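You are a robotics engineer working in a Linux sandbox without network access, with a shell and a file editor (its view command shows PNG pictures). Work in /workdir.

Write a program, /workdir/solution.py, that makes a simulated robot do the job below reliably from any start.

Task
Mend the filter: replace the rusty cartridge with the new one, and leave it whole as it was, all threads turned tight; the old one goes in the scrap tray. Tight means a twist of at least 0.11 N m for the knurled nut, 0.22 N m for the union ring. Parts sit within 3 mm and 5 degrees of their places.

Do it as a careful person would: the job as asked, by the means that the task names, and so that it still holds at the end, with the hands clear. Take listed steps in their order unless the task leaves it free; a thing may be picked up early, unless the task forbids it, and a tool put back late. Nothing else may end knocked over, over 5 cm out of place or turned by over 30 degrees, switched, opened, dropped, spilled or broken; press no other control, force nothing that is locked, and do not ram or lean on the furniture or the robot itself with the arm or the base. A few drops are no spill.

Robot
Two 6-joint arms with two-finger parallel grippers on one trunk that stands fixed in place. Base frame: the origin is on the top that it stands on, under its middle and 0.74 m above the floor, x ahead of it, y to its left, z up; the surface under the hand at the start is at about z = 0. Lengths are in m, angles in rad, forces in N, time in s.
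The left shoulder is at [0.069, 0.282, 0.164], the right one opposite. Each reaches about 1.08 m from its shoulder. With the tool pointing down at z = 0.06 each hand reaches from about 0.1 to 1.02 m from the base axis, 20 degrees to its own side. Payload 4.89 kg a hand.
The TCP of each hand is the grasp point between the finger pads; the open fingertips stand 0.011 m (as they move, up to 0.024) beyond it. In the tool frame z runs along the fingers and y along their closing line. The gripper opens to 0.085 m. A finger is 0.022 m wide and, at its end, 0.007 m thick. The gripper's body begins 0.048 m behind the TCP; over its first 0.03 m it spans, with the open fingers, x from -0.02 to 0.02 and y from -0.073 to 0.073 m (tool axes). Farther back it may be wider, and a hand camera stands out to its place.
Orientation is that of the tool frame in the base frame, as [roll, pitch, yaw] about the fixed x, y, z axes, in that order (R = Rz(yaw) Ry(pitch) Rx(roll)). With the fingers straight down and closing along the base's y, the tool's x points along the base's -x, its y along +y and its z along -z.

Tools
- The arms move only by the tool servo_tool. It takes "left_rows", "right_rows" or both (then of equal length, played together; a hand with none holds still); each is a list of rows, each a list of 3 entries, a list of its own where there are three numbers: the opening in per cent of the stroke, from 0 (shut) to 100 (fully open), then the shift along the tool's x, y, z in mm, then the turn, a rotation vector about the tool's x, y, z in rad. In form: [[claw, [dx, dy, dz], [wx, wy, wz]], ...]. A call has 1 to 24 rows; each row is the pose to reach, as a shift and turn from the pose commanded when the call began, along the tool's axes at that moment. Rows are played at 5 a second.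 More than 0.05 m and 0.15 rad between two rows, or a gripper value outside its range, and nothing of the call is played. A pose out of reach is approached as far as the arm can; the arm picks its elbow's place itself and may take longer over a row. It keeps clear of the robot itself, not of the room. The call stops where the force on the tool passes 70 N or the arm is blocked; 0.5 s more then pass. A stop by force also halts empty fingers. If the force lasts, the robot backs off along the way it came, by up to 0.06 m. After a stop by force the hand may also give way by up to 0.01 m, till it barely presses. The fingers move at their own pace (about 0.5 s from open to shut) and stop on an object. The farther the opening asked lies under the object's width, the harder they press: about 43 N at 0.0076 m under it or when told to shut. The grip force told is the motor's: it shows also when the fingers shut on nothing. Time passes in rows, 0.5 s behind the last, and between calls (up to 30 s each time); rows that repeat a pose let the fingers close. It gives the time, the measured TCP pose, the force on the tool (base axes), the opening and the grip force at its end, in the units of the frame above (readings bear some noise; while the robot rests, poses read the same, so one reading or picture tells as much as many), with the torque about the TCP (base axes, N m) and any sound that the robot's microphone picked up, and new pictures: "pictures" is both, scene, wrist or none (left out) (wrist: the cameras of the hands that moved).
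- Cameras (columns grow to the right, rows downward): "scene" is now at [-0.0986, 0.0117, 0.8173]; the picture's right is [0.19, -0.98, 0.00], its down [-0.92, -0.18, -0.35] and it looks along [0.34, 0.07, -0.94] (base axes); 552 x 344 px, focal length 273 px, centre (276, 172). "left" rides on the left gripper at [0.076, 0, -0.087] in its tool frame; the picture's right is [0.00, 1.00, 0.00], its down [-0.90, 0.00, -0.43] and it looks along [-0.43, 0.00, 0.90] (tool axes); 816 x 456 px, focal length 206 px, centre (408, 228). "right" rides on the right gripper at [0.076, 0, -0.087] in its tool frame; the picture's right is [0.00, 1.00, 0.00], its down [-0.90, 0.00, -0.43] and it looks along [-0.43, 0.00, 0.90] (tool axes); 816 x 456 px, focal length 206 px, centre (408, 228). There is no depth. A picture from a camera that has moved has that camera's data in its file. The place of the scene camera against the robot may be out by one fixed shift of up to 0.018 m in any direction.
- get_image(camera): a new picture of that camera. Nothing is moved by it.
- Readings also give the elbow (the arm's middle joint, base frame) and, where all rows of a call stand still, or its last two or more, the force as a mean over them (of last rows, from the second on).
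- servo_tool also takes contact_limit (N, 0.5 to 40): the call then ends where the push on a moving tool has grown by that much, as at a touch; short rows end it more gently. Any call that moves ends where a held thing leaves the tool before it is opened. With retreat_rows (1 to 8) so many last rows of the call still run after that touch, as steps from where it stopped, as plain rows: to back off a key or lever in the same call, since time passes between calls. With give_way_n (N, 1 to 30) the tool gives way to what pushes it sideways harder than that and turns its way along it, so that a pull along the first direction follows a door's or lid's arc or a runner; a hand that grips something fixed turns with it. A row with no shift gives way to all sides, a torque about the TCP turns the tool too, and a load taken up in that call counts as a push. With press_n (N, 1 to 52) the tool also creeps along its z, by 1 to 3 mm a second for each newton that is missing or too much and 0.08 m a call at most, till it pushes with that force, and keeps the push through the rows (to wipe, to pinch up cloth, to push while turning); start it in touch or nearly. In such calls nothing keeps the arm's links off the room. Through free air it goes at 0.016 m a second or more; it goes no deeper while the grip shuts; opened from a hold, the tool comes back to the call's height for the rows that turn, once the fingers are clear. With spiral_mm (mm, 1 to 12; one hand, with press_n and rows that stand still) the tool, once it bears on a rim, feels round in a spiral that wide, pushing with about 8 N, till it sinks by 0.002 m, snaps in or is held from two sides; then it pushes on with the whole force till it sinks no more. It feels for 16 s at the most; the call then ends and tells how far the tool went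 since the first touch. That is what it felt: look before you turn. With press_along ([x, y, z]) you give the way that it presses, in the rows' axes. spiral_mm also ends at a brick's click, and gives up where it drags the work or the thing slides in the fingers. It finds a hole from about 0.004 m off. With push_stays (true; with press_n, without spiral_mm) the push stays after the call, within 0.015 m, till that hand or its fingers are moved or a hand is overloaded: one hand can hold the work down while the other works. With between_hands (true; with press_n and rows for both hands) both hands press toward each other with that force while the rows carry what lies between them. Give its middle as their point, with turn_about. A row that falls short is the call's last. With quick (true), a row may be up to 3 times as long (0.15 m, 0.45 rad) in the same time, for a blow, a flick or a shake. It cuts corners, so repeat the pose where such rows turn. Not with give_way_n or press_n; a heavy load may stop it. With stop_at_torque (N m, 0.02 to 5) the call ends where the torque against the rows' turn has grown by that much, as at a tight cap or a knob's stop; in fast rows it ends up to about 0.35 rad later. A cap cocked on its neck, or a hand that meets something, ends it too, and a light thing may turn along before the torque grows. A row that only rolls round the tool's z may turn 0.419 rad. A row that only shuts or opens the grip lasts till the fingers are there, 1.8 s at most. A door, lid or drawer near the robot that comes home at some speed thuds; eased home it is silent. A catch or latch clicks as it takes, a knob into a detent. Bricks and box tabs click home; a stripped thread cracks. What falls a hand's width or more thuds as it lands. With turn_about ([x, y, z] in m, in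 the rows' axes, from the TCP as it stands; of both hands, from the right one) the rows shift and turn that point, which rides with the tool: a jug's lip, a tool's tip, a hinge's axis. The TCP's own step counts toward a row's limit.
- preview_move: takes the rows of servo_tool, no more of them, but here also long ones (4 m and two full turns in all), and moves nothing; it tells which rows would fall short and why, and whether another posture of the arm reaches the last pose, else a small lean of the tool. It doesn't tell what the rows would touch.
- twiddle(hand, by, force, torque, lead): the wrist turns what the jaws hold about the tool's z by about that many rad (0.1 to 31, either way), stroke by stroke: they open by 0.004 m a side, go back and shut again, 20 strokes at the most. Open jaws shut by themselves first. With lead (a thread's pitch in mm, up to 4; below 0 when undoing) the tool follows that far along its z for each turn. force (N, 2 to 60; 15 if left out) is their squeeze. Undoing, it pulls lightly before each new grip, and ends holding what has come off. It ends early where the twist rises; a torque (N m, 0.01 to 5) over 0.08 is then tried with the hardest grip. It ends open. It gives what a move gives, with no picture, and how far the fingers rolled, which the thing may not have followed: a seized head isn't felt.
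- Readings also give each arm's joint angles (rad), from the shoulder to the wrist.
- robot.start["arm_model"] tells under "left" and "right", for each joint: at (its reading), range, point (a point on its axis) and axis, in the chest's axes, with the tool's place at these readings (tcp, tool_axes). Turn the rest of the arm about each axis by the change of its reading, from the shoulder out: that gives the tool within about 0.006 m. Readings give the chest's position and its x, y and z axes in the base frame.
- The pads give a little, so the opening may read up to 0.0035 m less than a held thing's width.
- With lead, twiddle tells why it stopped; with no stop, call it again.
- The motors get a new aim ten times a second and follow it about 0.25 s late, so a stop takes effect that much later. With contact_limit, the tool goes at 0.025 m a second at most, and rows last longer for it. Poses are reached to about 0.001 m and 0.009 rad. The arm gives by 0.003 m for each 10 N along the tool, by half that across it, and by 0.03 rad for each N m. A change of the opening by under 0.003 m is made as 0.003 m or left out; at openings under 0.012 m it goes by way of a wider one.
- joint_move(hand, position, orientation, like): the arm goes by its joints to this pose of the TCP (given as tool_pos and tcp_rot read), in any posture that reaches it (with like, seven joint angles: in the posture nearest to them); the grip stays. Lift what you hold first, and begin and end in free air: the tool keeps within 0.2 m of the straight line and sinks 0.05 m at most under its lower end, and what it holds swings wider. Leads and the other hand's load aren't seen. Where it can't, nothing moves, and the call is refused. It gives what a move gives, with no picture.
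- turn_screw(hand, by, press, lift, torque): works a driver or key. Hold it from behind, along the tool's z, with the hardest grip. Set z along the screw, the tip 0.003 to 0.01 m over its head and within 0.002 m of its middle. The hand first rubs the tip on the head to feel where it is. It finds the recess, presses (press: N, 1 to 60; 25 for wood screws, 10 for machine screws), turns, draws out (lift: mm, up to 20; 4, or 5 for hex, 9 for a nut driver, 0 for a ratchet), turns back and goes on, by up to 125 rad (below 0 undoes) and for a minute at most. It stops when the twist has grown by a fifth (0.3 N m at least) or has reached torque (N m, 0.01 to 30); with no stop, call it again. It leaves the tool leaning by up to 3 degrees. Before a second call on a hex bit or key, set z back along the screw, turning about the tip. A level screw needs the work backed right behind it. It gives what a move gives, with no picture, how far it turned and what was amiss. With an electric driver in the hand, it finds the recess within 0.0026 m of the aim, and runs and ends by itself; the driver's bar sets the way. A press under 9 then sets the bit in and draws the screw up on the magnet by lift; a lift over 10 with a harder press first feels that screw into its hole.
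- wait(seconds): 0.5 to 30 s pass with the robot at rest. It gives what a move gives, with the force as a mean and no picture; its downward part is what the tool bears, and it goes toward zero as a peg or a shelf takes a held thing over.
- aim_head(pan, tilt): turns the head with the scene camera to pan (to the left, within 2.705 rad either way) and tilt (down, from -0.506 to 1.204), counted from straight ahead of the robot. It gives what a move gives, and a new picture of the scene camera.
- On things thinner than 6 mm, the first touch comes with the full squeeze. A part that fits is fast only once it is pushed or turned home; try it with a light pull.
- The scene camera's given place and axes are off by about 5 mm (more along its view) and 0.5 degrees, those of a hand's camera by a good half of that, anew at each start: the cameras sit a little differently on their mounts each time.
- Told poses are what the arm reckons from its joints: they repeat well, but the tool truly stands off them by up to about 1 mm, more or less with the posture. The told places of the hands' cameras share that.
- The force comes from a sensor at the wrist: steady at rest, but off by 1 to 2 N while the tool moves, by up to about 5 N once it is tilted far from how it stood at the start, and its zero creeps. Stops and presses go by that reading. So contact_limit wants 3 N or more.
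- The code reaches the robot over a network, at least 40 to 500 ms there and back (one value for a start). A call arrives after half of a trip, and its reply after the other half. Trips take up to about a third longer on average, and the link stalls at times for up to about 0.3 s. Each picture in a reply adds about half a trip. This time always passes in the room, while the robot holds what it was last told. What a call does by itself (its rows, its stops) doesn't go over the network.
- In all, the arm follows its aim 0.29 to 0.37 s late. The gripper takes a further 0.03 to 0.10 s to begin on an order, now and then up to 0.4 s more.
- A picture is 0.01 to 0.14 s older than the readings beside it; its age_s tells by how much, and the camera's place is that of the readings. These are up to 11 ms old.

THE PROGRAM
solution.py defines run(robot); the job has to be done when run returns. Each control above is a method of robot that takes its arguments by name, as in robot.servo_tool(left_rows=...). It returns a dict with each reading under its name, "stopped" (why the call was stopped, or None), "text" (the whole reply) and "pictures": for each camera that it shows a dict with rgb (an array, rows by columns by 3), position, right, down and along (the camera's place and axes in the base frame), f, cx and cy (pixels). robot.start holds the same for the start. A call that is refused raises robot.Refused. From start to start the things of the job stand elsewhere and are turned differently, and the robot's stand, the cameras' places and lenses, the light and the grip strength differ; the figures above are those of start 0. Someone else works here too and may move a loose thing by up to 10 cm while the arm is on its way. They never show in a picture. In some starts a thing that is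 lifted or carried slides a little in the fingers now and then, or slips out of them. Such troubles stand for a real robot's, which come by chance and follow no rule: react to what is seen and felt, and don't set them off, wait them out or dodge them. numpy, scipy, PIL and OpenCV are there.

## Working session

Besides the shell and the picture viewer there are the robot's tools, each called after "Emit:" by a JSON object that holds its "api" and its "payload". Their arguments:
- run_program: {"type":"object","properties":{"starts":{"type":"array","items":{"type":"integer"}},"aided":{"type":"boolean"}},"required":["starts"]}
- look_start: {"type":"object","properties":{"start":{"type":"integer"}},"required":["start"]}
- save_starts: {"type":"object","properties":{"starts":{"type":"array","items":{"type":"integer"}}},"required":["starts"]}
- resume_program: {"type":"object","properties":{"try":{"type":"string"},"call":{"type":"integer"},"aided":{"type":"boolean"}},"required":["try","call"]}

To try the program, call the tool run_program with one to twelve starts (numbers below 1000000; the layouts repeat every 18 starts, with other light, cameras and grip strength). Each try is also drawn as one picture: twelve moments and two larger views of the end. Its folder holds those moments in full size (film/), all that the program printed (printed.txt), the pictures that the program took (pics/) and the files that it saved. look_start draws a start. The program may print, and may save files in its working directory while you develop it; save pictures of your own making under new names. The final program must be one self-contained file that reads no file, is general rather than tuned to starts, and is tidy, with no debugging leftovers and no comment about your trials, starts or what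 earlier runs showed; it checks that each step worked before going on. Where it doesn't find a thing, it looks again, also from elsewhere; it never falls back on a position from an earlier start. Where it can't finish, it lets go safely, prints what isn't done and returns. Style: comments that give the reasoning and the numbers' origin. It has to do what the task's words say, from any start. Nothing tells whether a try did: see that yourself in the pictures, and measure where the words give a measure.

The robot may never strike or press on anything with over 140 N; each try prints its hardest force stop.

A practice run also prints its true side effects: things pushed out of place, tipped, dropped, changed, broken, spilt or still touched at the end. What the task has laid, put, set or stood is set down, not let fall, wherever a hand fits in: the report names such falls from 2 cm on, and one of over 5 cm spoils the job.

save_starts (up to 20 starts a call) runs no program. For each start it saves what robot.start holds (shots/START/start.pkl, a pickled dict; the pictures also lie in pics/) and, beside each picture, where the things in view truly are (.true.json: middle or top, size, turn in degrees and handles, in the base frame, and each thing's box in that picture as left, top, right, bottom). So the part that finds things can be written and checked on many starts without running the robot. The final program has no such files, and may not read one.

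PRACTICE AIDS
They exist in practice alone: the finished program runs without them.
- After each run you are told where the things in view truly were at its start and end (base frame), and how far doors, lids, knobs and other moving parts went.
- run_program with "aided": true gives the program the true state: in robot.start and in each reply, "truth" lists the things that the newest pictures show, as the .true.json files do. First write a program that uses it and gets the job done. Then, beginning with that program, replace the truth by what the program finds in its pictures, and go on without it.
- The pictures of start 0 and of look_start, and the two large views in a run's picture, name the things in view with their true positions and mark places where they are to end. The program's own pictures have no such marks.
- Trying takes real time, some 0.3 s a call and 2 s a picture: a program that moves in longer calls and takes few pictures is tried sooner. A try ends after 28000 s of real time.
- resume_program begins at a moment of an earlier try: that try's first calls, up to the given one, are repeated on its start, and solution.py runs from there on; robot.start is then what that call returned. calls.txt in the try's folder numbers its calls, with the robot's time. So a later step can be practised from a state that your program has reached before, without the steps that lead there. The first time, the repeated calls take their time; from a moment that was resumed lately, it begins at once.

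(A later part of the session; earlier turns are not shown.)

```bash
cd /workdir && cat dev/build.sh && wc -l dev/p_*.py && cat dev/p_head.py dev/p_motion.py dev/p_room.py
```

```text
#!/bin/sh
cd /workdir; cat dev/p_head.py > solution.py; echo >> solution.py; cat dev/p_motion.py dev/p_room.py dev/p_see.py dev/p_job.py >> solution.py
for x in "$@"; do cat dev/$x.py >> solution.py; done
python -c "import ast;ast.parse(open('/workdir/solution.py').read())"; wc -l solution.py
   79 dev/p_head.py
  730 dev/p_job.py
   97 dev/p_motion.py
  105 dev/p_room.py
  237 dev/p_see.py
 1248 total
"""Replace the cartridge of the shower filter.

The filter is screwed to the table, so the right hand does all the work and the left arm is only
folded away. The parts come off as the leaflet shows them: union ring, bowl, knurled nut, end disc,
cartridge. They go back in reverse. Everything is located with the right hand's camera, by fitting
the known shapes of the parts to the pictures. Lengths are in m, angles in rad, forces in N.
"""
from collections import namedtuple

import cv2
import numpy as np
from scipy.optimize import least_squares
from scipy.spatial.transform import Rotation

UP = np.array([0.0, 0.0, 1.0])
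TURN = 2 * np.pi

# The robot, from its arm model. The last joint turns 3.05 rad either way; a little is kept spare.
STROKE = 0.085
RIGHT_BASE, LEFT_BASE = np.array([0.06, -0.42]), np.array([0.06, 0.42])
SHOULDER_Z, WRIST_BACK, WRIST_ASIDE, ROLL_RANGE = 0.164, 0.242, 0.1333, 2.85

# The part of the table that is searched, and the sizes of the things on it.
TABLE_MIDDLE, TABLE_REACH = (0.29, 0.02), (0.33, 0.46)
LEAFLET_WIDTH, LEAFLET_DEPTH, LEAFLET_HEIGHT, LEAFLET_LEAN = 0.42, 0.195, 0.265, np.radians(24)
TRAY_HALF, TRAY_RIM, TRAY_FLOOR = (0.065, 0.055), 0.025, 0.004
ROD_TOP = 0.165

# A cylinder as the camera sees it.
Shape = namedtuple('Shape', 'colour radius height')
RING_SHAPE = Shape('blue', 0.0294, 0.018)
# On the filter the nut's side mirrors the blue disc, so there only its top face is used.
NUT_FACE = Shape('warm', 0.0113, 0.0)

# shape: what is looked for, level with the part's foot; width: between the shut fingers;
# seat: height of the foot on the filter; grip: height of the TCP over the foot. The fingertips
# reach 0.024 beyond the TCP, so the nut and the disc are held with the tips 0.002 over their foot.
# The clear bowl is found by the union ring, which rides on its flange and comes off with it.
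Part = namedtuple('Part', 'name shape width height seat grip')
BOWL = Part('bowl', RING_SHAPE, 0.044, 0.112, 0.066, 0.094)
NUT = Part('knurled nut', Shape('warm', 0.0113, 0.012), 0.0225, 0.012, 0.155, 0.026)
DISC = Part('end disc', Shape('blue', 0.017, 0.009), 0.033, 0.009, 0.146, 0.0255)
OLD = Part('rusty cartridge', Shape('warm', 0.015, 0.075), 0.0297, 0.075, 0.071, 0.074)
NEW = OLD._replace(name='new cartridge', shape=OLD.shape._replace(colour='white'))
PARTS = (BOWL, OLD, NEW, DISC, NUT)
RING_Z, RING_HANGS = 0.065, 0.010

# Both threads are right-handed and come free after the same travel.
# point: the point in the tool frame that is kept on the filter's axis, at height z when tight;
# yaws: the range for the hand, counted from the arm's first joint; sweep: the longest stroke;
# pace, slow, nudge: the turn per row when running, near the seat and when tightening;
# twist: what the task asks; firm: what is aimed at, well over that and well under what makes
# the fingers slip (0.3 on the nut, 1 on the ring). The bowl is in the way of a hand from above,
# so the ring is taken from the side, steeply enough for camera and fingers to pass over the ports.
Thread = namedtuple('Thread', 'name width pitch z tilt point yaws sweep pace slow nudge twist firm')
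NUT_THREAD = Thread('knurled nut', 0.0225, 0.001, 0.161, 0.0, (0, 0, 0.020), (-ROLL_RANGE, ROLL_RANGE),
                    2 * ROLL_RANGE, 0.41, 0.15, 0.06, 0.11, 0.18)
RING_THREAD = Thread('union ring', 0.0587, 0.002, 0.067, np.radians(50), (-0.003, 0, 0.010), (-0.5, 1.6),
                     1.25, 0.13, 0.05, 0.04, 0.22, 0.45)
THREADS = {NUT: NUT_THREAD, BOWL: RING_THREAD}
TRAVEL = 0.006

# Openings, counted from a part's width. The fingers press hardest from 0.0076 under it.
WIDE, AJAR, SHUT = 0.022, 0.014, -0.010
# From this far above its grip the hand clears any of the parts.
HOVER = 0.06
# Where the hand looks at the table from, as (x, y, yaw), with the fingers above the leaflet's top.
LOOKOUTS = [(0.24, -0.08, 0.0), (0.24, 0.14, 0.0), (0.16, 0.1, np.pi), (0.16, -0.15, np.pi),
            (0.4, -0.2, 0.0), (0.36, 0.0, np.pi / 2), (0.24, 0.22, np.pi / 2), (0.45, 0.2, np.pi)]
LOOKOUT_Z = 0.34


class Setback(Exception):
    """A step went wrong in a way that a fresh look and another attempt may put right."""


class Stuck(Exception):
    """The job can't be finished."""

# ---------------------------------------------------------------- moving a hand

def heading(angle):
    return np.array([np.cos(angle), np.sin(angle), 0.0])


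def attitude(yaw, tilt=0.0):
    """Tool axes, fingers down. At yaw 0 the camera is on the -x side and looks toward +x;
    a tilt leans the fingertips the way the camera looks."""
    turn = Rotation.from_euler('z', yaw).as_matrix()
    return turn @ np.diag([-1.0, 1.0, -1.0]) @ Rotation.from_euler('y', -tilt).as_matrix()


def wrap(angle):
    return (angle + np.pi) % TURN - np.pi


Pose = namedtuple('Pose', 'place yaw tilt gap')


def between(start, end, step=0.04, turn=0.14):
    """Poses on the straight line from start to end, all with the end's opening."""
    angle = np.hypot(end.yaw - start.yaw, end.tilt - start.tilt)
    count = int(np.ceil(max(np.linalg.norm(end.place - start.place) / step, angle / turn, 1) - 1e-9))
    return [Pose(*(a + s * (b - a) for a, b in zip(start[:3], end[:3])), end.gap)
            for s in np.arange(1, count + 1) / count]


class Hand:
    """One arm. Rows count from the commanded pose, which is never told, so it is reckoned here:
    pose is what was asked for, aim and axes are where the command is believed to lie."""

    def __init__(self, robot, name):
        self.robot, self.name = robot, name
        self.read(robot.start)
        self.pose = Pose(self.pos, 0.0, 0.0, min(self.width, STROKE))
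        self.take_bearings(0.0, 0.0)

    def read(self, reply):
        def get(key):
            return reply.get(f'{self.name}_{key}')
        self.pos = np.array(get('tool_pos'))
        self.rot = Rotation.from_euler('xyz', get('tcp_rot')).as_matrix()
        self.force = np.array(get('mean force') or get('contact_force'))
        self.torque = np.array(get('ft_torque'))
        self.width, self.joints = get('grip_width'), get('joint angles')

    def take_bearings(self, yaw, tilt):
        """Start afresh from the readings, given the yaw and the tilt that the hand roughly has."""
        felt = np.arctan2(-self.rot[2, 0], -self.rot[2, 2])
        tilt = tilt if abs(felt - tilt) < 0.06 else felt
        if tilt == 0:
            # With the fingers down, the first and last joints tell the yaw's whole turns.
            yaw = (self.joints[0] - self.joints[6]) * (1 if self.name == 'right' else -1)
        yaw += wrap(np.arctan2(-self.rot[0, 1], self.rot[1, 1]) - yaw)
        self.pose, self.aim, self.axes = Pose(self.pos, yaw, tilt, self.pose.gap), self.pos, self.rot

    def play(self, poses, loaded=False, **options):
        """Go through the poses; returns why the robot stopped early, or None.
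        loaded: the hand is bound to something fixed, so its readings are off the command."""
        for first in range(0, len(poses), 24):
            part = poses[first:first + 24]
            # Pure rolls may be longer than other turns, and may add up to more than half a turn.
            rolls = all(p.tilt == 0 for p in [self.pose] + part) and abs(part[-1].yaw - self.pose.yaw) > 0.1
            turns = [np.array([0, 0, self.pose.yaw - p.yaw]) if rolls
                     else Rotation.from_matrix(self.axes.T @ attitude(p.yaw, p.tilt)).as_rotvec() for p in part]
            rows = [[float(np.clip(100 * p.gap / STROKE, 0, 100)), (1000 * (p.place - self.aim) @ self.axes).tolist(),
                     turn.tolist()] for p, turn in zip(part, turns)]
            try:
                reply = self.robot.servo_tool(**{f'{self.name}_rows': rows}, **options)
            except self.robot.Refused as refusal:
                self.take_bearings(self.pose.yaw, self.pose.tilt)
                raise Setback(f'a move was refused ({refusal})')
            self.read(reply)
            self.pose, self.aim = part[-1], part[-1].place
            self.axes = self.axes @ Rotation.from_rotvec(turns[-1]).as_matrix()
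            shift, turn = self.pos - self.aim, Rotation.from_matrix(self.axes.T @ self.rot).as_rotvec()
            # In free air the readings scatter round the command by up to 1 mm and 0.009 rad.
            shifted, turned = np.linalg.norm(shift) > 0.002, np.linalg.norm(turn) > 0.012
            short = not loaded and (np.linalg.norm(shift) > 0.008 or np.linalg.norm(turn) > 0.06)
            if reply['stopped'] or short or 'press_n' in options:
                # The command now lies about where the tool has got to.
                self.pose, self.aim = self.pose._replace(place=self.pos), self.pos
                if turned:
                    self.take_bearings(part[len(part) // 2].yaw, part[-1].tilt)
                return reply['stopped'] or ('out of reach' if short else None)
            if not loaded:
                # Part of a small difference is believed, and all of one that is more than scatter.
                self.aim = self.aim + shift * (1.0 if shifted else 0.5)
                self.axes = self.axes @ Rotation.from_rotvec(turn * (1.0 if turned else 0.3)).as_matrix()
        return None

    def twist(self, axis):
        """The torque on the hand about a vertical axis, against a clockwise turn."""
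        return self.torque[2] + np.cross(self.pos - axis, self.force)[2]


# ---------------------------------------------------------------- room for the arm
# A solid is a function that gives the distance of points from it, negative inside.

def outside(*gaps):
    """Distance from a convex solid, given how far a point lies beyond each of its faces."""
    gaps = np.array(gaps)
    return np.linalg.norm(np.maximum(gaps, 0), axis=0) + np.minimum(gaps.max(axis=0), 0)


def post(xy, radius, top):
    return lambda p: outside(np.hypot(p[:, 0] - xy[0], p[:, 1] - xy[1]) - radius, p[:, 2] - top)


def block(xy, yaw, half, top, hollow=False):
    def distance(p):
        d = p - [xy[0], xy[1], 0]
        sides = np.abs(d @ heading(yaw)) - half[0], np.abs(d @ heading(yaw + np.pi / 2)) - half[1]
        if hollow:
            sides = (np.abs(np.maximum(*sides) + 0.002) - 0.002,)
        return outside(*sides, p[:, 2] - top)
    return distance


def bar(a, b, radius):
    """A cylinder with flat ends from a to b."""
    length = np.linalg.norm(b - a)
    way = (b - a) / length

    def distance(p):
        along = (p - a) @ way
        return outside(np.linalg.norm(p - a - along[:, None] * way, axis=1) - radius, -along, along - length)
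    return distance


def easel(x, y, facing):
    """The leaflet: a board that leans back from its foot edge, and its prop."""
    def distance(p):
        d = p - [x, y, 0]
        behind = -d @ heading(facing)
        return outside(np.abs(d @ heading(facing + np.pi / 2)) - LEAFLET_WIDTH / 2,
                       p[:, 2] * np.sin(LEAFLET_LEAN) - behind * np.cos(LEAFLET_LEAN),
                       behind - LEAFLET_DEPTH, p[:, 2] - LEAFLET_HEIGHT)
    return distance


def shoulder(base, inward):
    """Pedestal, shoulder housing and upper arm of an arm whose shoulder points along inward."""
    hub = np.array([*base, SHOULDER_Z])
    arm = hub + 0.138 * heading(inward)
    return [post(base, 0.078, 0.23), bar(hub, hub + 0.205 * heading(inward), 0.062), bar(arm, arm + 0.45 * UP, 0.056)]


# The trunk, triangulated from the hand camera: foot, bracket and camera mast.
TRUNK = [post((0, 0), 0.062, 0.04), block((-0.04, 0), 0, (0.12, 0.028), 0.107),
         bar(np.array([0.0, 0, 0.1]), np.array([-0.135, 0, 0.8]), 0.022)]


def tip_length(gap):
    """How far the fingertips reach beyond the TCP (felt on the table at five openings)."""
    return float(np.interp(gap, [0.0, 0.023, 0.038, 0.06, 0.085], [0.0243, 0.0241, 0.0228, 0.0191, 0.011]))


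def gripper_balls(gap):
    """The gripper as balls (x, y, z, radius) in the tool frame."""
    tip = tip_length(gap)
    balls = [(0, 0, -0.068, 0.022)] + [(0, 0, z, 0.04) for z in (-0.105, -0.135, -0.17, -0.205)]
    for s in (-1, 1):
        balls += [(x, s * (gap / 2 + 0.004), tip - 0.005, 0.006) for x in (-0.006, 0.006)]
        balls += [(0, s * (gap / 2 + 0.007), tip - 0.022, 0.013), (0, s * (gap / 2 + 0.012), tip - 0.045, 0.018),
                  (0, s * (0.04 + 0.15 * gap), -0.062, 0.022), (0, s * 0.04, -0.09, 0.022)]
    return balls


def swivel(place, axes=attitude(0.0)):
    """The right arm's first joint for a tool pose, and the middle of its wrist."""
    wrist = place - WRIST_BACK * axes[:, 2]
    d = wrist[:2] - RIGHT_BASE
    return np.arctan2(d[1], d[0]) - np.arcsin(min(1.0, WRIST_ASIDE / np.hypot(*d))), wrist


def clearance(solids, poses, load=()):
    """For each pose, the least distance of the right hand, its wrist and the balls of its load
    from the solids, from the arm's own shoulder and from the ends of its joints' ranges."""
    points, radii, own = [], [], []
    for place, yaw, tilt, gap in poses:
        axes = attitude(yaw, tilt)
        balls = np.array([(0.076, 0, -0.087, 0.02), (0.05, 0, -0.10, 0.02), *gripper_balls(gap), *load])
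        hand = place + balls[:, :3] @ axes.T
        first, wrist = swivel(place, axes)
        inward = heading(first + np.pi / 2)
        back = np.cross(inward, axes[:, 2])
        back /= np.linalg.norm(back)
        links = [wrist + s * back for s in (-0.02, 0.04, 0.1)]
        links += [wrist + 0.1 * back - s * inward for s in (-0.02, 0.05, 0.1, 0.14)]
        # The elbow's range keeps the forearm's end between 0.15 and 0.81 from the shoulder.
        span = np.linalg.norm(links[2] - [*RIGHT_BASE, SHOULDER_Z] - WRIST_ASIDE * inward)
        own.append(min(span - 0.15, 0.81 - span, np.hypot(*(wrist[:2] - RIGHT_BASE)) - WRIST_ASIDE - 0.04,
                       1.0 if abs(first - yaw) < ROLL_RANGE + 0.1 else -1.0,
                       *((solid(hand) - balls[:, 3]).min() for solid in shoulder(RIGHT_BASE, first + np.pi / 2)[:2])))
        points.append(np.vstack([hand, links]))
        radii.append(np.r_[balls[:, 3], [0.045] * len(links)])
    points, radii = np.vstack(points), np.array(radii)
    return np.min([own] + [(solid(points).reshape(radii.shape) - radii).min(axis=1) for solid in solids], axis=0)
```

```bash
cd /workdir && cat dev/p_see.py
```

```text
# ---------------------------------------------------------------- seeing

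def ramp(value, low, high):
    return np.clip((value - low) / (high - low), 0, 1).astype(np.float32)


def shades(rgb):
    """Per pixel, the logs of red/green, of blue/green and of green: shadows change only the last."""
    logs = np.log(cv2.GaussianBlur(rgb.astype(np.float32), (0, 0), 0.8) + 8)
    return np.dstack([logs[..., 0] - logs[..., 1], logs[..., 2] - logs[..., 1], logs[..., 1]])


class Camera:
    """What is learnt about the hand camera: its colour cast and the error of its mount."""

    def __init__(self):
        self.table = None
        self.mount = np.zeros(6)


class View:
    """One picture, with a map from 0 to 1 for each colour that matters.
    blinds: the solids of the right arm, as it stood."""

    def __init__(self, picture, camera, blinds=()):
        self.camera, self.blinds = camera, list(blinds)
        self.rgb = np.asarray(picture['rgb'])[..., :3].astype(np.float32)
        self.told_eye = np.array(picture['position'], float)
        self.told_axes = np.array([picture[key] for key in ('right', 'down', 'along')], float).T
        self.focal, self.middle = picture['f'], np.array([picture['cx'], picture['cy']]) - 0.5
        shade = shades(self.rgb)
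        if camera.table is None:
            # The first view is of the table top, which is mostly bare.
            top = np.mgrid[0.08:0.34:0.004, -0.3:0.25:0.004, 0:1].reshape(3, -1).T
            camera.table = np.median(self.sample(shade, self.project(top)), axis=0)
        red, blue, light = np.moveaxis(shade - camera.table, 2, 0)
        # Against the green table, white has red + blue = 0.13, the blue parts blue - red > 0.4,
        # brass and rust red - blue > 0.6 with little blue, and the tray red = 0.6 with blue = 0.
        plain = ramp(np.abs(red - blue), 0.25, 0.15) * ramp(light, -1.0, -0.7)
        self.maps = {'white': plain * ramp(red + blue, 0.04, 0.1),
                     'table': plain * ramp(red + blue, 0.1, 0.04),
                     'blue': ramp(blue - red, 0.15, 0.4),
                     'warm': ramp(red - blue, 0.2, 0.45) * ramp(blue + 0.2 * red, 0.0, -0.1),
                     'red': ramp(red, 0.25, 0.45) * ramp(blue + 0.2 * red, -0.1, 0.0)}

    @property
    def eye(self):
        return self.told_eye + self.told_axes @ self.camera.mount[:3]

    def project(self, points):
        axes = self.told_axes @ Rotation.from_rotvec(self.camera.mount[3:]).as_matrix()
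        seen = (points - self.eye) @ axes
        return self.middle + self.focal * seen[..., :2] / np.maximum(seen[..., 2:], 1e-3)

    @staticmethod
    def sample(image, pixels):
        """Interpolated values; zero outside the picture."""
        flat = np.clip(pixels, -9, 9999).reshape(-1, 2).astype(np.float32)
        grid = np.resize(flat, (len(flat) // 1000 + 1, 1000, 2))
        values = cv2.remap(image, grid, None, cv2.INTER_LINEAR)
        return values.reshape(-1, *image.shape[2:])[:len(flat)].reshape(pixels.shape[:-1] + image.shape[2:])

    def colour(self, name, pixels):
        return self.sample(self.maps[name], pixels)

    def outline(self, shape, centres, axis):
        """Silhouettes of a cylinder at several centres: points, outward normals, lengths."""
        eye = self.eye - centres
        along = eye @ axis
        front = eye - along[:, None] * axis + 1e-9
        away = np.linalg.norm(front, axis=1)
        front /= away[:, None]
        # The mantle is seen up to this angle either side. An end that faces the camera shows
        # the rest of its rim, one that doesn't shows that same arc.
        edge = np.arccos(np.minimum(1, shape.radius / away))[:, None]
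        arc, side = np.linspace(0, 1, 17), np.linspace(-1, 1, 8)[1:-1]
        angles, levels = [], []
        for end in (1, -1):
            sweep = np.where(end * along[:, None] > shape.height / 2, 2 * np.pi - 2 * edge, -2 * edge)
            angles += [end * edge * np.ones(len(side)), end * (edge + sweep * arc)]
            levels += [end * side, np.full(len(arc), end)]
        angles, levels = np.hstack(angles)[..., None], np.hstack(levels)[:, None]
        rim = np.cos(angles) * front[:, None] + np.sin(angles) * np.cross(axis, front)[:, None]
        points = self.project(centres[:, None] + shape.radius * rim + levels * axis * shape.height / 2)
        tangents = np.roll(points, -1, axis=1) - np.roll(points, 1, axis=1)
        lengths = np.linalg.norm(tangents, axis=2) + 1e-9
        normals = tangents[..., ::-1] * [1, -1] / lengths[..., None]
        outward = np.sum(normals * (points - points.mean(axis=1, keepdims=True)), axis=2)
        return points, normals * np.sign(outward)[..., None], lengths

    def match(self, shape, centres, axis):
        """The share of each silhouette that has the part's colour inside and another outside."""
        points, normals, lengths = self.outline(shape, centres, axis)
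        step = self.colour(shape.colour, points - 2 * normals) - self.colour(shape.colour, points + 3 * normals)
        return np.sum(step * lengths, axis=1) / lengths.sum(axis=1)

    def edges(self, shape, centre, axis):
        """Where the picture has the silhouette, to a fraction of a pixel, and a weight for each point."""
        points, normals, lengths = (a[0] for a in self.outline(shape, centre[None], axis))
        steps = np.arange(-3, 3.01, 0.25)
        across = points[:, None] + steps[:, None] * normals[:, None]
        slope = 0
        for slide in (-1, 0, 1):
            line = across + slide * normals[:, None, ::-1] * [1, -1]
            slope = slope + (self.sample(self.rgb, line + 0.8 * normals[:, None])
                             - self.sample(self.rgb, line - 0.8 * normals[:, None])) / 3
        grey = slope.mean(axis=2)
        strength = np.hypot(grey, 1.5 * np.linalg.norm(slope - grey[..., None], axis=2))
        strength *= np.exp(-steps ** 2 / 32)
        peak = np.maximum(strength - 0.75 * strength.max(axis=1, keepdims=True), 0) + 1e-9
        peak *= np.abs(steps - steps[strength.argmax(axis=1), None]) < 1.3
        found = points + normals * (peak @ steps / peak.sum(axis=1))[:, None]
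        fits = self.colour(shape.colour, found - 2 * normals) - self.colour(shape.colour, found + 3 * normals)
        weights = ramp(fits, 0.3, 0.7) * ramp(strength.max(axis=1), 3, 20) * np.minimum(lengths / 6, 1)
        return found, normals, weights

    def streaks(self, start, end, radius):
        """How much the brightness varies across a lying cylinder: all that shows of clear plastic."""
        side = np.cross(end - start, UP) / np.linalg.norm(end - start)
        lines = np.linspace(start, end, 12)[:, None] + np.linspace(-1.2, 1.2, 25)[:, None] * radius * side
        grey = self.sample(self.rgb, self.project(lines)).mean(axis=2)
        return np.median(np.abs(np.diff(grey, axis=1)).sum(axis=1))

    def sees(self, point, solids):
        """Whether the point is in the picture with none of the solids in front of it."""
        pixel, line = self.project(point), np.linspace(point, self.eye, 80)
        return bool(np.all((pixel > 8) & (pixel < 2 * self.middle - 8))
                    and all(solid(line).min() > 0 for solid in solids + self.blinds))


def sharpen(views, stack, centre, axis, free=np.eye(3)[:2], calibrate=False):
    """Fit coaxial cylinders, (shape, offset along the axis), to the edges in the views by moving
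    them along the free directions. Views from several sides also tell the camera's mount."""
    camera, count = views[0].camera, len(free)
    # The mount is held toward the told one by its stated error: 3 mm, more along the view, and 0.3 degrees.
    unit = np.r_[[0.001] * count, 0.003, 0.003, 0.006, [0.005] * 3]
    for _ in range(3):
        marks = [(view, shape, offset * axis, *view.edges(shape, centre + offset * axis, axis))
                 for view in views for shape, offset in stack]

        def misses(x):
            x = x * unit[:len(x)]
            if calibrate:
                camera.mount = x[count:]
            at = centre + x[:count] @ free
            off = [np.sqrt(weights) * np.sum(normals * (view.outline(shape, at[None] + up, axis)[0][0] - found), axis=1)
                   for view, shape, up, found, normals, weights in marks]
            # Edges are good to half a pixel; arcsinh keeps the stray ones from pulling hard.
            return np.r_[0.5 * np.arcsinh(np.concatenate(off) / 0.5), 50 * x[:count], x[count:] / unit[count:len(x)]]

        first = np.r_[np.zeros(count), camera.mount / unit[count:]] if calibrate else np.zeros(count)
        best = least_squares(misses, first).x
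        misses(best)
        centre = centre + 0.001 * best[:count] @ free
    return centre


def grid(middle, reach, step):
    """Rows of all combinations of values within reach of the middle."""
    ranges = [m + s * np.arange(-int(r / s + 1e-6), int(r / s + 1e-6) + 1) for m, r, s in zip(middle, reach, step)]
    return np.array(np.meshgrid(*ranges, indexing='ij')).reshape(len(ranges), -1).T


def seek(views, stack, z, axis, solids, near=TABLE_MIDDLE, reach=TABLE_REACH):
    """The best match for coaxial cylinders with their centre at height z: (score, centre).
    The leaflet shows pictures of all the parts, so a match counts only in plain sight."""
    def scores(centres):
        return np.mean([view.match(shape, centres + offset * axis, axis)
                        for view in views for shape, offset in stack], axis=0)

    lead = stack[0][0]
    step = min(0.003, 0.015 * (views[0].eye[2] - z))
    centres = grid([*near, z], [*reach, 0], [step, step, 1])
    around = np.array([0.7 * lead.radius * heading(a) for a in np.arange(6) * np.pi / 3])
    tinted = np.max([view.colour(lead.colour, view.project(centres[:, None] + around)).mean(axis=1)
                     for view in views], axis=0)
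    centres = centres[tinted > 0.15]
    for solid in solids:
        centres = centres[solid(centres + [0, 0, 0.005]) > 0]
    rough = scores(centres) if len(centres) else np.zeros(0)
    while len(rough) and rough.max() > 0.15:
        centre = centres[rough.argmax()]
        if any(view.sees(centre + [0, 0, lead.height / 2 * axis[2]], solids) for view in views):
            close = grid(centre, [step, step, 0], [step / 3, step / 3, 1])
            fine = scores(close)
            return fine.max(), close[fine.argmax()]
        rough[np.linalg.norm(centres - centre, axis=1) < 0.012] = 0
    return 0.0, None


def seek_border(views, points, normals, inner, outer, middle, reach):
    """The (x, y, yaw) of a thing that has the inner colour just inside its border points and the
    outer one just outside, searched from coarse to fine: (score, pose)."""
    size = np.linalg.norm(points[:, :2], axis=1).max()
    for margin in (0.016, 0.008, 0.004):
        step = 0.7 * margin * np.array([1, 1, 1 / size])
        poses = grid(middle, reach, step)
        total = np.zeros(len(poses))
        for yaw in np.unique(poses[:, 2]):
            rows = poses[:, 2] == yaw
            turn = Rotation.from_euler('z', yaw).as_matrix()
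            at = (poses[rows] * [1, 1, 0])[:, None] + points @ turn.T
            for view in views:
                step_in = (inner(view, view.project(at - margin * normals @ turn.T))
                           * outer(view, view.project(at + margin * normals @ turn.T)))
                total[rows] += step_in.mean(axis=1) / len(views)
        middle, reach = poses[total > 0.97 * total.max() - 1e-9], 2 * step
        middle = middle[np.all(np.abs(middle - poses[total.argmax()]) <= reach, axis=1)].mean(axis=0)
    return total.max(), middle


def seek_leaflet(views):
    """The middle of the leaflet's foot edge and the way that it faces, which is toward the robot."""
    up = np.array([-np.sin(LEAFLET_LEAN), 0, np.cos(LEAFLET_LEAN)])
    across = np.array([0.0, 1.0, 0.0])
    points = [s * across for s in np.linspace(-0.19, 0.19, 12)]
    normals = [(up - [0, 0, up[2]]) / up[0]] * 12
    for side in (-1, 1):
        points += [side * LEAFLET_WIDTH / 2 * across + s * up for s in np.linspace(0.01, 0.1, 5)]
        normals += [side * across] * 5
    return seek_border(views, np.array(points), np.array(normals), lambda view, at: view.colour('white', at),
                       lambda view, at: view.colour('table', at), [0.35, 0.05, np.pi], [0.2, 0.4, 0.8])


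def seek_tray(views, near=TABLE_MIDDLE, reach=TABLE_REACH):
    points, normals = [], []
    for k in range(4):
        out, along = heading(k * np.pi / 2), heading((k + 1) * np.pi / 2)
        half_out, half_along = TRAY_HALF[k % 2], TRAY_HALF[1 - k % 2]
        points += [half_out * out + s * half_along * along + [0, 0, TRAY_RIM] for s in np.linspace(-0.7, 0.7, 5)]
        normals += [out] * 5
    # The tray is so nearly square that a coarse search can't tell its two ways round apart.
    return max((seek_border(views, np.array(points), np.array(normals), lambda view, at: view.colour('red', at),
                            lambda view, at: 1 - view.colour('red', at), [*near, yaw], [*reach, np.pi / 4])
                for yaw in (0, np.pi / 2)), key=lambda found: found[0])
```

```bash
cd /workdir && sed -n 1,370p dev/p_job.py
```

```text
# ---------------------------------------------------------------- the job

class Bench:
    """What is known of the things on the table, and the ways to look at them and get round them."""

    def __init__(self, robot):
        self.robot, self.camera = robot, Camera()
        self.hand, self.left = Hand(robot, 'right'), Hand(robot, 'left')
        self.leaflet, self.left_arm = [], []
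        self.axis = self.ports = self.tray = self.bare = None
        self.seated = [OLD, DISC, NUT, BOWL]
        self.places = {}    # parts on the table: the middle of the foot, and the way to the top
        self.held, self.load = None, []    # the part in the hand, and it as balls in the tool frame

    # -- room

    def solids(self, but=None, stack=True):
        solids = TRUNK + self.leaflet + self.left_arm
        if self.tray is not None:
            solids.append(block(self.tray, self.tray[2], TRAY_HALF, TRAY_RIM, hollow=True))
        if self.axis is not None and stack:
            solids += [block(self.axis, self.ports, (0.058, 0.037), 0.008), post(self.axis, 0.027, 0.072),
                       block(self.axis, self.ports, (0.058, 0.015), 0.048), post(self.axis, 0.003, ROD_TOP)]
            solids += [post(self.axis, part.width / 2 + 0.001, part.seat + part.height)
                       for part in self.seated if part is not but]
        for part, (foot, way) in self.places.items():
            if part is not but:
                solids.append(bar(foot, foot + part.height * way, part.shape.radius))
        return solids

    def in_tray(self, place, margin=0.0):
        return block(self.tray, self.tray[2], TRAY_HALF, 1.0)(place[None])[0] < -margin

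    def floor(self, place):
        if self.tray is not None and self.in_tray(place):
            return TRAY_FLOOR
        return 0.008 if block(self.axis, self.ports, (0.058, 0.037), 1.0)(place[None])[0] < 0 else 0.0

    def best_yaw(self, part, foot):
        """The yaw at which the open hand has most room at a standing part, and a good view of it."""
        place, solids = foot + part.grip * UP, self.solids(but=part)
        yaws = swivel(place)[0] + np.linspace(-ROLL_RANGE, ROLL_RANGE, 31)
        room = np.min([clearance(solids, [Pose(place + rise * UP, yaw, 0.0, part.width + WIDE) for yaw in yaws])
                       for rise in (0, HOVER / 2, HOVER)], axis=0)
        lines = [np.linspace(foot + 0.02 * UP, place + attitude(yaw) @ [0.076, 0, -0.087], 8) for yaw in yaws]
        sight = np.array([min(solid(line).min() for solid in solids) for line in lines])
        best = np.argmax(np.minimum(room, 0.025) + 0.2 * np.minimum(sight, 0.02) - 0.002 * np.abs(yaws - np.pi / 2))
        return yaws[best], room[best]

    def free_spot(self, part):
        """A place to set a part aside: bare table with room round it, and near the filter."""
        # Within 0.7 of its pedestal the arm reaches at any height that it needs.
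        spots = self.bare[np.linalg.norm(self.bare[:, :2] - RIGHT_BASE, axis=1) < 0.7]
        solids = self.solids() + [block(self.tray, self.tray[2], TRAY_HALF, TRAY_RIM)]
        # The shoulders swing low over the table, out to 0.22 from their pedestals.
        solids += [post(base, 0.22, 1.0) for base in (RIGHT_BASE, LEFT_BASE)]
        room = np.min([solid(spots + 0.004 * UP) for solid in solids], axis=0) - part.shape.radius
        merit = np.minimum(room, 0.08) - 0.15 * np.linalg.norm(spots - self.axis, axis=1)
        for index in np.argsort(-merit):
            if room[index] > 0.02 and self.best_yaw(part, spots[index])[1] > 0.015:
                return spots[index]
        raise Stuck(f'there is no room to set the {part.name} down')

    # -- moving

    def go(self, poses, **options):
        """Play poses; returns whether a touch or a twist ended them. Any other stop is a setback."""
        stopped = self.hand.play(poses, **options)
        if self.held and self.hand.width < self.held.width + SHUT / 2:
            part, self.held, self.load = self.held, None, []
            raise Setback(f'the {part.name} has slipped from the fingers')
        if stopped and not options.keys() & {'contact_limit', 'stop_at_torque', 'press_n'}:
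            raise Setback(f'the arm was stopped ({stopped})')
        return bool(stopped)

    def move(self, place=None, step=0.03, hold=0, **changes):
        """A straight move. Changes are fields of the pose, or else options of servo_tool."""
        start = self.hand.pose
        end = start._replace(place=start.place if place is None else place,
                             **{key: changes.pop(key) for key in Pose._fields if key in changes})
        return self.go(between(start, end, step) + [end] * hold, **changes)

    def rise(self, by):
        self.move(self.hand.pose.place + by * UP)

    def settle(self, place):
        """Every move ends up to a millimetre off, anew each time: repeat till the reading agrees."""
        for _ in range(5):
            if np.linalg.norm((place - self.hand.pos)[:2]) < 0.0004 and abs(place[2] - self.hand.pos[2]) < 0.001:
                break
            self.move(place)

    def travel(self, place, yaw, gap=None, tilt=0.0, least_z=0.0):
        """Go up, across and down, on the lowest way that is clear."""
        gap = self.hand.pose.gap if gap is None else gap
        start, goal = self.hand.pose._replace(gap=gap), Pose(np.array(place, float), yaw, tilt, gap)
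        solids, load = self.solids() + [lambda p: p[:, 2]], self.load
        enough = min(0.02, clearance(solids, [start, goal], load).min() - 0.003)
        ways = []
        for z in np.arange(least_z, 0.47, 0.03):
            corners = [start] + [p._replace(place=p.place + max(0, z - p.place[2]) * UP) for p in (start, goal)] + [goal]
            legs = [(a, b) for a, b in zip(corners, corners[1:]) if np.any(a.place != b.place) or a[1:] != b[1:]]
            room = clearance(solids, [goal] + [p for leg in legs for p in between(*leg, 0.015)], load).min()
            ways.append((min(room, enough), -z, legs))
            if room >= enough:
                break
        # Quick rows cut corners, so each corner is repeated.
        legs = max(ways, key=lambda way: way[:2])[2]
        self.go([p for a, b in legs for p in between(a, b, 0.04, 0.3) + [b]][:-1] or [goal], quick=True)

    def fold_left_arm(self, angle):
        """Stand the left upper arm upright, the hand high up and out along the angle."""
        left, start = self.left, self.left.pose
        high = start._replace(place=start.place + max(0, 0.55 - start.place[2]) * UP)
        place = np.array([*LEFT_BASE, 0.66]) + 0.36 * heading(angle) + WRIST_ASIDE * heading(angle - np.pi / 2)
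        if left.play(between(start, high) + between(high, high._replace(place=place, yaw=angle))):
            raise Stuck('the left arm is blocked')
        self.left_arm = shoulder(LEFT_BASE, angle - np.pi / 2)

    def make_room(self):
        """Swing the left shoulder away from the filter and the cartridge, short of the leaflet."""
        work = np.array([self.axis, self.places[NEW][0]]) + SHOULDER_Z * UP
        choices = []
        for angle in np.arange(0, 1.21, 0.1):
            cap = (np.array([*LEFT_BASE, SHOULDER_Z]) + 0.205 * heading(angle - np.pi / 2)
                   + np.array([0.062 * (np.cos(a) * heading(angle) + np.sin(a) * UP) for a in np.arange(0, TURN, 0.5)]))
            if choices and self.leaflet[0](cap).min() < 0.03:
                break
            room = min(solid(work).min() for solid in shoulder(LEFT_BASE, angle - np.pi / 2))
            choices.append((min(room, 0.14) - 0.003 * angle, angle))
        self.fold_left_arm(max(choices)[1])

    # -- looking

    def look(self):
        """Take a picture. Parts that it shows to have been moved are noted at their new places."""
        balls = np.array(gripper_balls(self.hand.width) + self.load)
        middles = self.hand.pos + balls[:, :3] @ self.hand.rot.T

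        def gripper(p):
            return (np.linalg.norm(p[:, None] - middles, axis=2) - balls[:, 3]).min(axis=1)
        view = View(self.robot.get_image(camera='right')['pictures']['right'], self.camera,
                    [gripper] + shoulder(RIGHT_BASE, self.hand.joints[0] + np.pi / 2))
        for part, (foot, way) in list(self.places.items()):
            middle = foot + way * part.shape.height / 2
            if (view.sees(middle, self.solids(but=part))
                    and view.match(part.shape, grid(middle, [0.008, 0.008, 0], [0.002] * 3), way).max() < 0.15):
                self.locate(part, view, foot, least=0.8)
        return view

    def lookouts(self):
        """Views from one lookout after the other, leaving out those that the arm has no room at."""
        for x, y, yaw in LOOKOUTS:
            pose = Pose(np.array([x, y, LOOKOUT_Z]), yaw, 0.0, self.hand.pose.gap)
            if clearance(self.solids(), [pose], self.load)[0] > 0.02:
                self.travel(pose.place, yaw, least_z=LOOKOUT_Z)
                yield self.look()

    def survey(self):
        """Find the leaflet, the filter, the tray and the new cartridge, and calibrate the camera."""
        self.fold_left_arm(0.0)
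        views, stack = [], [(RING_SHAPE, 0.0), (NUT_FACE, NUT.seat + NUT.height - RING_Z)]
        for view in self.lookouts():
            views.append(view)
            if len(views) < 2:
                continue
            # Clean matches score 0.8 for the leaflet, and 0.5 for the ring, which the bowl half hides.
            if not self.leaflet:
                score, pose = seek_leaflet(views[-2:])
                self.leaflet = [easel(*pose)] if score > 0.4 else []
            if self.leaflet and self.axis is None:
                score, ring = seek(views[-2:], stack, RING_Z, UP, self.solids())
                if score > 0.3:
                    self.axis, self.ports = ring * [1, 1, 0], self.see_ports(views, ring)
            if self.axis is not None:
                for seen in views:
                    if self.tray is None:
                        self.see_tray(seen)
                    if NEW not in self.places:
                        self.locate(NEW, seen)
                if self.tray is not None and NEW in self.places:
                    break
        else:
            raise Stuck('the leaflet, the filter, the tray and the new cartridge were not all found')
        spots = grid([*TABLE_MIDDLE, 0], [*TABLE_REACH, 0], [0.02, 0.02, 1])
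        around = spots[:, None] + [0.04 * heading(a) for a in np.arange(8) * np.pi / 4]
        self.bare = spots[np.max([view.colour('table', view.project(around)) for view in views], axis=0).min(axis=1) > 0.5]
        self.make_room()
        self.centre_on_filter(stack, RING_Z, (0.215, 0.215), 0.012)

    def see_ports(self, views, ring):
        """The bearing of the red port, whose cap is 0.05 from the axis and 0.035 high."""
        angles = np.arange(0, TURN, 0.05)
        caps = ring * [1, 1, 0] + [0.05 * heading(a) + 0.035 * UP for a in angles]
        redness = np.prod([view.colour('red', view.project(caps)) + 0.1 for view in views], axis=0)
        return np.angle((redness - redness.min()) ** 2 @ np.exp(1j * angles))

    def centre_on_filter(self, stack, z, heights, reach):
        """Look at the filter from four sides by rolling the hand above it. The camera's errors
        turn with the hand and the filter doesn't, which tells the one from the other."""
        views = []
        for k, yaw in enumerate(swivel(self.axis)[0] + np.array([-0.75, -0.25, 0.25, 0.75]) * np.pi):
            pose = Pose(self.axis + heights[k % 2] * UP, yaw, 0.0, 0.06)
            if clearance(self.solids(stack=False), [pose])[0] > 0.01:
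                self.travel(pose.place, yaw, pose.gap)
                views.append(self.look())
        score, centre = seek(views, stack, z, UP, [], self.axis[:2], (reach, reach)) if len(views) > 1 else (0, None)
        if score < 0.2:
            raise Setback('the filter is not seen well from above')
        self.axis = sharpen(views, stack, centre, UP, calibrate=True) * [1, 1, 0]

    def see_tray(self, view, near=False):
        score, pose = seek_tray([view], self.tray[:2], (0.13, 0.13)) if near else seek_tray([view])
        if score > 0.45:
            self.tray = pose
        return score > 0.45

    def locate(self, part, view, near=None, floor=0.0, least=0.5):
        """Note where a part stands or lies on the table, if the view shows it."""
        shape, solids = part.shape, self.solids(but=part)
        area = (TABLE_MIDDLE, TABLE_REACH) if near is None else (near[:2], (0.13, 0.13))
        clean = 0.65 if part is BOWL else 1.0
        score, centre = seek([view], [(shape, 0.0)], floor + shape.height / 2, UP, solids, *area)
        way = UP
        if score < 0.85 * clean:
            # Standing is likelier, so lying has to match clearly better.
            for angle in np.arange(12) * np.pi / 12:
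                lying = seek([view], [(shape, 0.0)], floor + shape.radius, heading(angle), solids, *area)
                if lying[0] - 0.1 > score:
                    score, centre, way = lying[0] - 0.1, lying[1], heading(angle)
        if score < least * clean:
            return False
        if self.floor(centre) > floor:
            return self.locate(part, view, centre, self.floor(centre), least)
        centre = sharpen([view], [(shape, 0.0)], centre, way)
        if part is BOWL and way is not UP:
            way = max((way, -way), key=lambda w: view.streaks(centre + 0.03 * w, centre + 0.09 * w, BOWL.width / 2))
        self.places[part] = (centre - way * shape.height / 2, way)
        return True

    def on_filter(self, part, view):
        """Whether a part is seen on the filter, at its seat or up to a thread's travel above it."""
        shape, z = {NUT: (NUT_FACE, NUT.seat + NUT.height), BOWL: (RING_SHAPE, RING_Z)}.get(
            part, (part.shape, part.seat + part.height / 2))
        centres = grid(self.axis + (z + TRAVEL / 2) * UP, [0.001, 0.001, TRAVEL], [0.001] * 3)
        return view.match(shape, centres, UP).max() > 0.35

    def take_stock(self):
        """Look for all that is loose, from above the filter first and then from the lookouts."""
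        self.travel(self.axis + 0.24 * UP, np.pi / 2, 0.06, least_z=0.24)
        view = self.look()
        # The topmost part may have dropped off the filter, and one in the hand onto it.
        doubted = [part for part in self.seated[-1:] if not self.on_filter(part, view)]
        self.seated += [part for part in PARTS if part not in [*self.seated, *self.places] and self.on_filter(part, view)]
        wanted, views = [part for part in PARTS if part not in self.seated] + doubted, self.lookouts()
        while view:
            wanted = [part for part in wanted if not self.locate(part, view)]
            view = wanted and next(views, None)
        self.seated = [part for part in self.seated if part not in self.places]
        for part in wanted:
            if part not in [*self.seated, *self.places]:
                raise Stuck(f'the {part.name} is nowhere to be seen')


class Job(Bench):
    """The handling of the parts and the threads."""

    def __init__(self, robot):
        super().__init__(robot)
        self.undone = {NUT_THREAD.name: 0.0, RING_THREAD.name: 0.0}    # turns from tight
        self.bias = {}      # how far off each part is seen when it stands right under the hand

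    # -- parts

    def shut(self, thing):
        self.move(gap=thing.width + SHUT, hold=1, loaded=True)
        if abs(self.hand.width - thing.width) > 0.004:
            raise Setback(f'the fingers did not close on the {thing.name}')

    def grip(self, part):
        self.shut(part)
        foot, way = self.places.pop(part, (self.axis + part.seat * UP, UP))
        foot, way, radius = (foot - self.hand.pos) @ self.hand.rot, way @ self.hand.rot, part.shape.radius
        rim = [np.cos(a) * np.cross(way, [0, 1, 0]) + [0, np.sin(a), 0] for a in np.arange(6) * np.pi / 3]
        levels = np.linspace(0.4 * radius - (RING_HANGS if part is BOWL else 0), part.height, 5)
        self.held, self.load = part, [(*(foot + s * way + 0.7 * radius * out), 0.4 * radius) for s in levels for out in rim]

    def release(self):
        part, self.held, self.load = self.held, None, []
        self.move(gap=part.width + WIDE, hold=1)

    def unmoved(self, part, within):
        """Look at a part again, for someone may have moved it while the hand was on its way."""
        foot = self.places.pop(part)[0]
        if not self.locate(part, self.look(), foot, foot[2]):
            return False
        return self.places[part][1] is UP and np.linalg.norm(self.places[part][0] - foot) < within

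    def fetch(self, part):
        """Take a part from the table, upright and in the middle of the fingers."""
        blocked = False
        for _ in range(8):
            if part not in self.places:
                raise Setback(f'the {part.name} is not where it was')
            foot, way = self.places[part]
            yaw, room = self.best_yaw(part, foot)
            if way is not UP or room < 0 or blocked:
                self.stand_clear(part)
                blocked = False
                continue
            self.travel(foot + (part.grip + HOVER) * UP, yaw, part.width + WIDE)
            if not self.unmoved(part, 0.01):
                continue
            touched = self.move(self.places[part][0] + part.grip * UP, step=0.02, contact_limit=5)
            if self.unmoved(part, 0.004):
                if not touched:
                    self.settle(self.places[part][0] + part.grip * UP - self.hand.rot @ self.bias.get(part, np.zeros(3)))
                    return self.grip(part)
                blocked = True
            self.rise(HOVER)
        raise Setback(f'the {part.name} could not be taken')

    def leaning_grip(self, part, spot):
        """The roomiest pair of poses to take a part with a leaning hand and to stand it on a spot.
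        A part that lies is turned upright by leaning 45 degrees one way and then the other."""
        foot, way = self.places[part]
        gap, along, tip = part.width + WIDE, 0.6 * part.height, tip_length(part.width)
        if way is UP:
            grips = [(foot + along * UP, yaw, tilt, tilt) for yaw in np.arange(24) * TURN / 24 for tilt in (-0.35, 0.35)]
        else:
            ends = [(foot, way)] + ([] if part is BOWL else [(foot + part.height * way, -way)])
            grips = [(end + along * toward, np.arctan2(toward[1], toward[0]) + turn, tilt, -tilt)
                     for end, toward in ends for turn, tilt in ((0, -np.pi / 4), (np.pi, np.pi / 4))]
        choices = []
        for point, yaw, take, put in grips:
            first = (swivel(point)[0] + swivel(spot)[0]) / 2
            yaw = first + wrap(yaw - first)
            # The part goes 0.008 inside the fingertips, whose lower corner stays 0.002 off the table.
            place = point - (tip - 0.008) * attitude(yaw, take)[:, 2]
            place[2] = max(place[2], self.floor(point) + 0.002 + tip * np.cos(take) + 0.011 * abs(np.sin(take)))
            in_hand = (point - place) @ attitude(yaw, take)
            poses = [Pose(place, yaw, take, gap), Pose(spot + along * UP - attitude(yaw, put) @ in_hand, yaw, put, gap)]
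            room = clearance(self.solids(but=part), [p._replace(place=p.place + z * UP) for p in poses for z in (0, 0.05, 0.1)])
            choices.append((min(room.min(), 0.03) - 0.02 * max(0, abs(yaw - first) - 1.6), poses))
        return max(choices, key=lambda choice: choice[0])[1]

    def stand_clear(self, part):
        """Move a part that lies, or stands where the upright hand has no room, to a free spot."""
        foot, spot = self.places[part][0], self.free_spot(part)
        take = self.leaning_grip(part, spot)[0]
        self.travel(np.array([*take.place[:2], 0.22]), take.yaw, take.gap)
        self.locate(part, self.look(), foot)
        take, put = self.leaning_grip(part, spot)
        self.travel(np.array([*take.place[:2], 0.22]), take.yaw)
        self.travel(take.place + 0.06 * UP, take.yaw, tilt=take.tilt)
        self.move(take.place, step=0.01, contact_limit=5)
        self.grip(part)
        self.rise(0.04)
        self.travel(put.place + 0.04 * UP, put.yaw, tilt=put.tilt)
        self.move(put.place - 0.012 * UP, step=0.004, contact_limit=4)
        self.release()
        self.withdraw()
        self.locate(part, self.look(), spot)

    def lower(self, part, foot):
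        """Lower the held part till it stands. It may have slid down in the fingers, so go by touch."""
        if not self.move(foot + (part.grip - 0.008) * UP, step=0.004, contact_limit=4):
            raise Setback(f'the {part.name} did not meet the table')
        return self.hand.pos[2] - part.grip - foot[2] < 0.018
```

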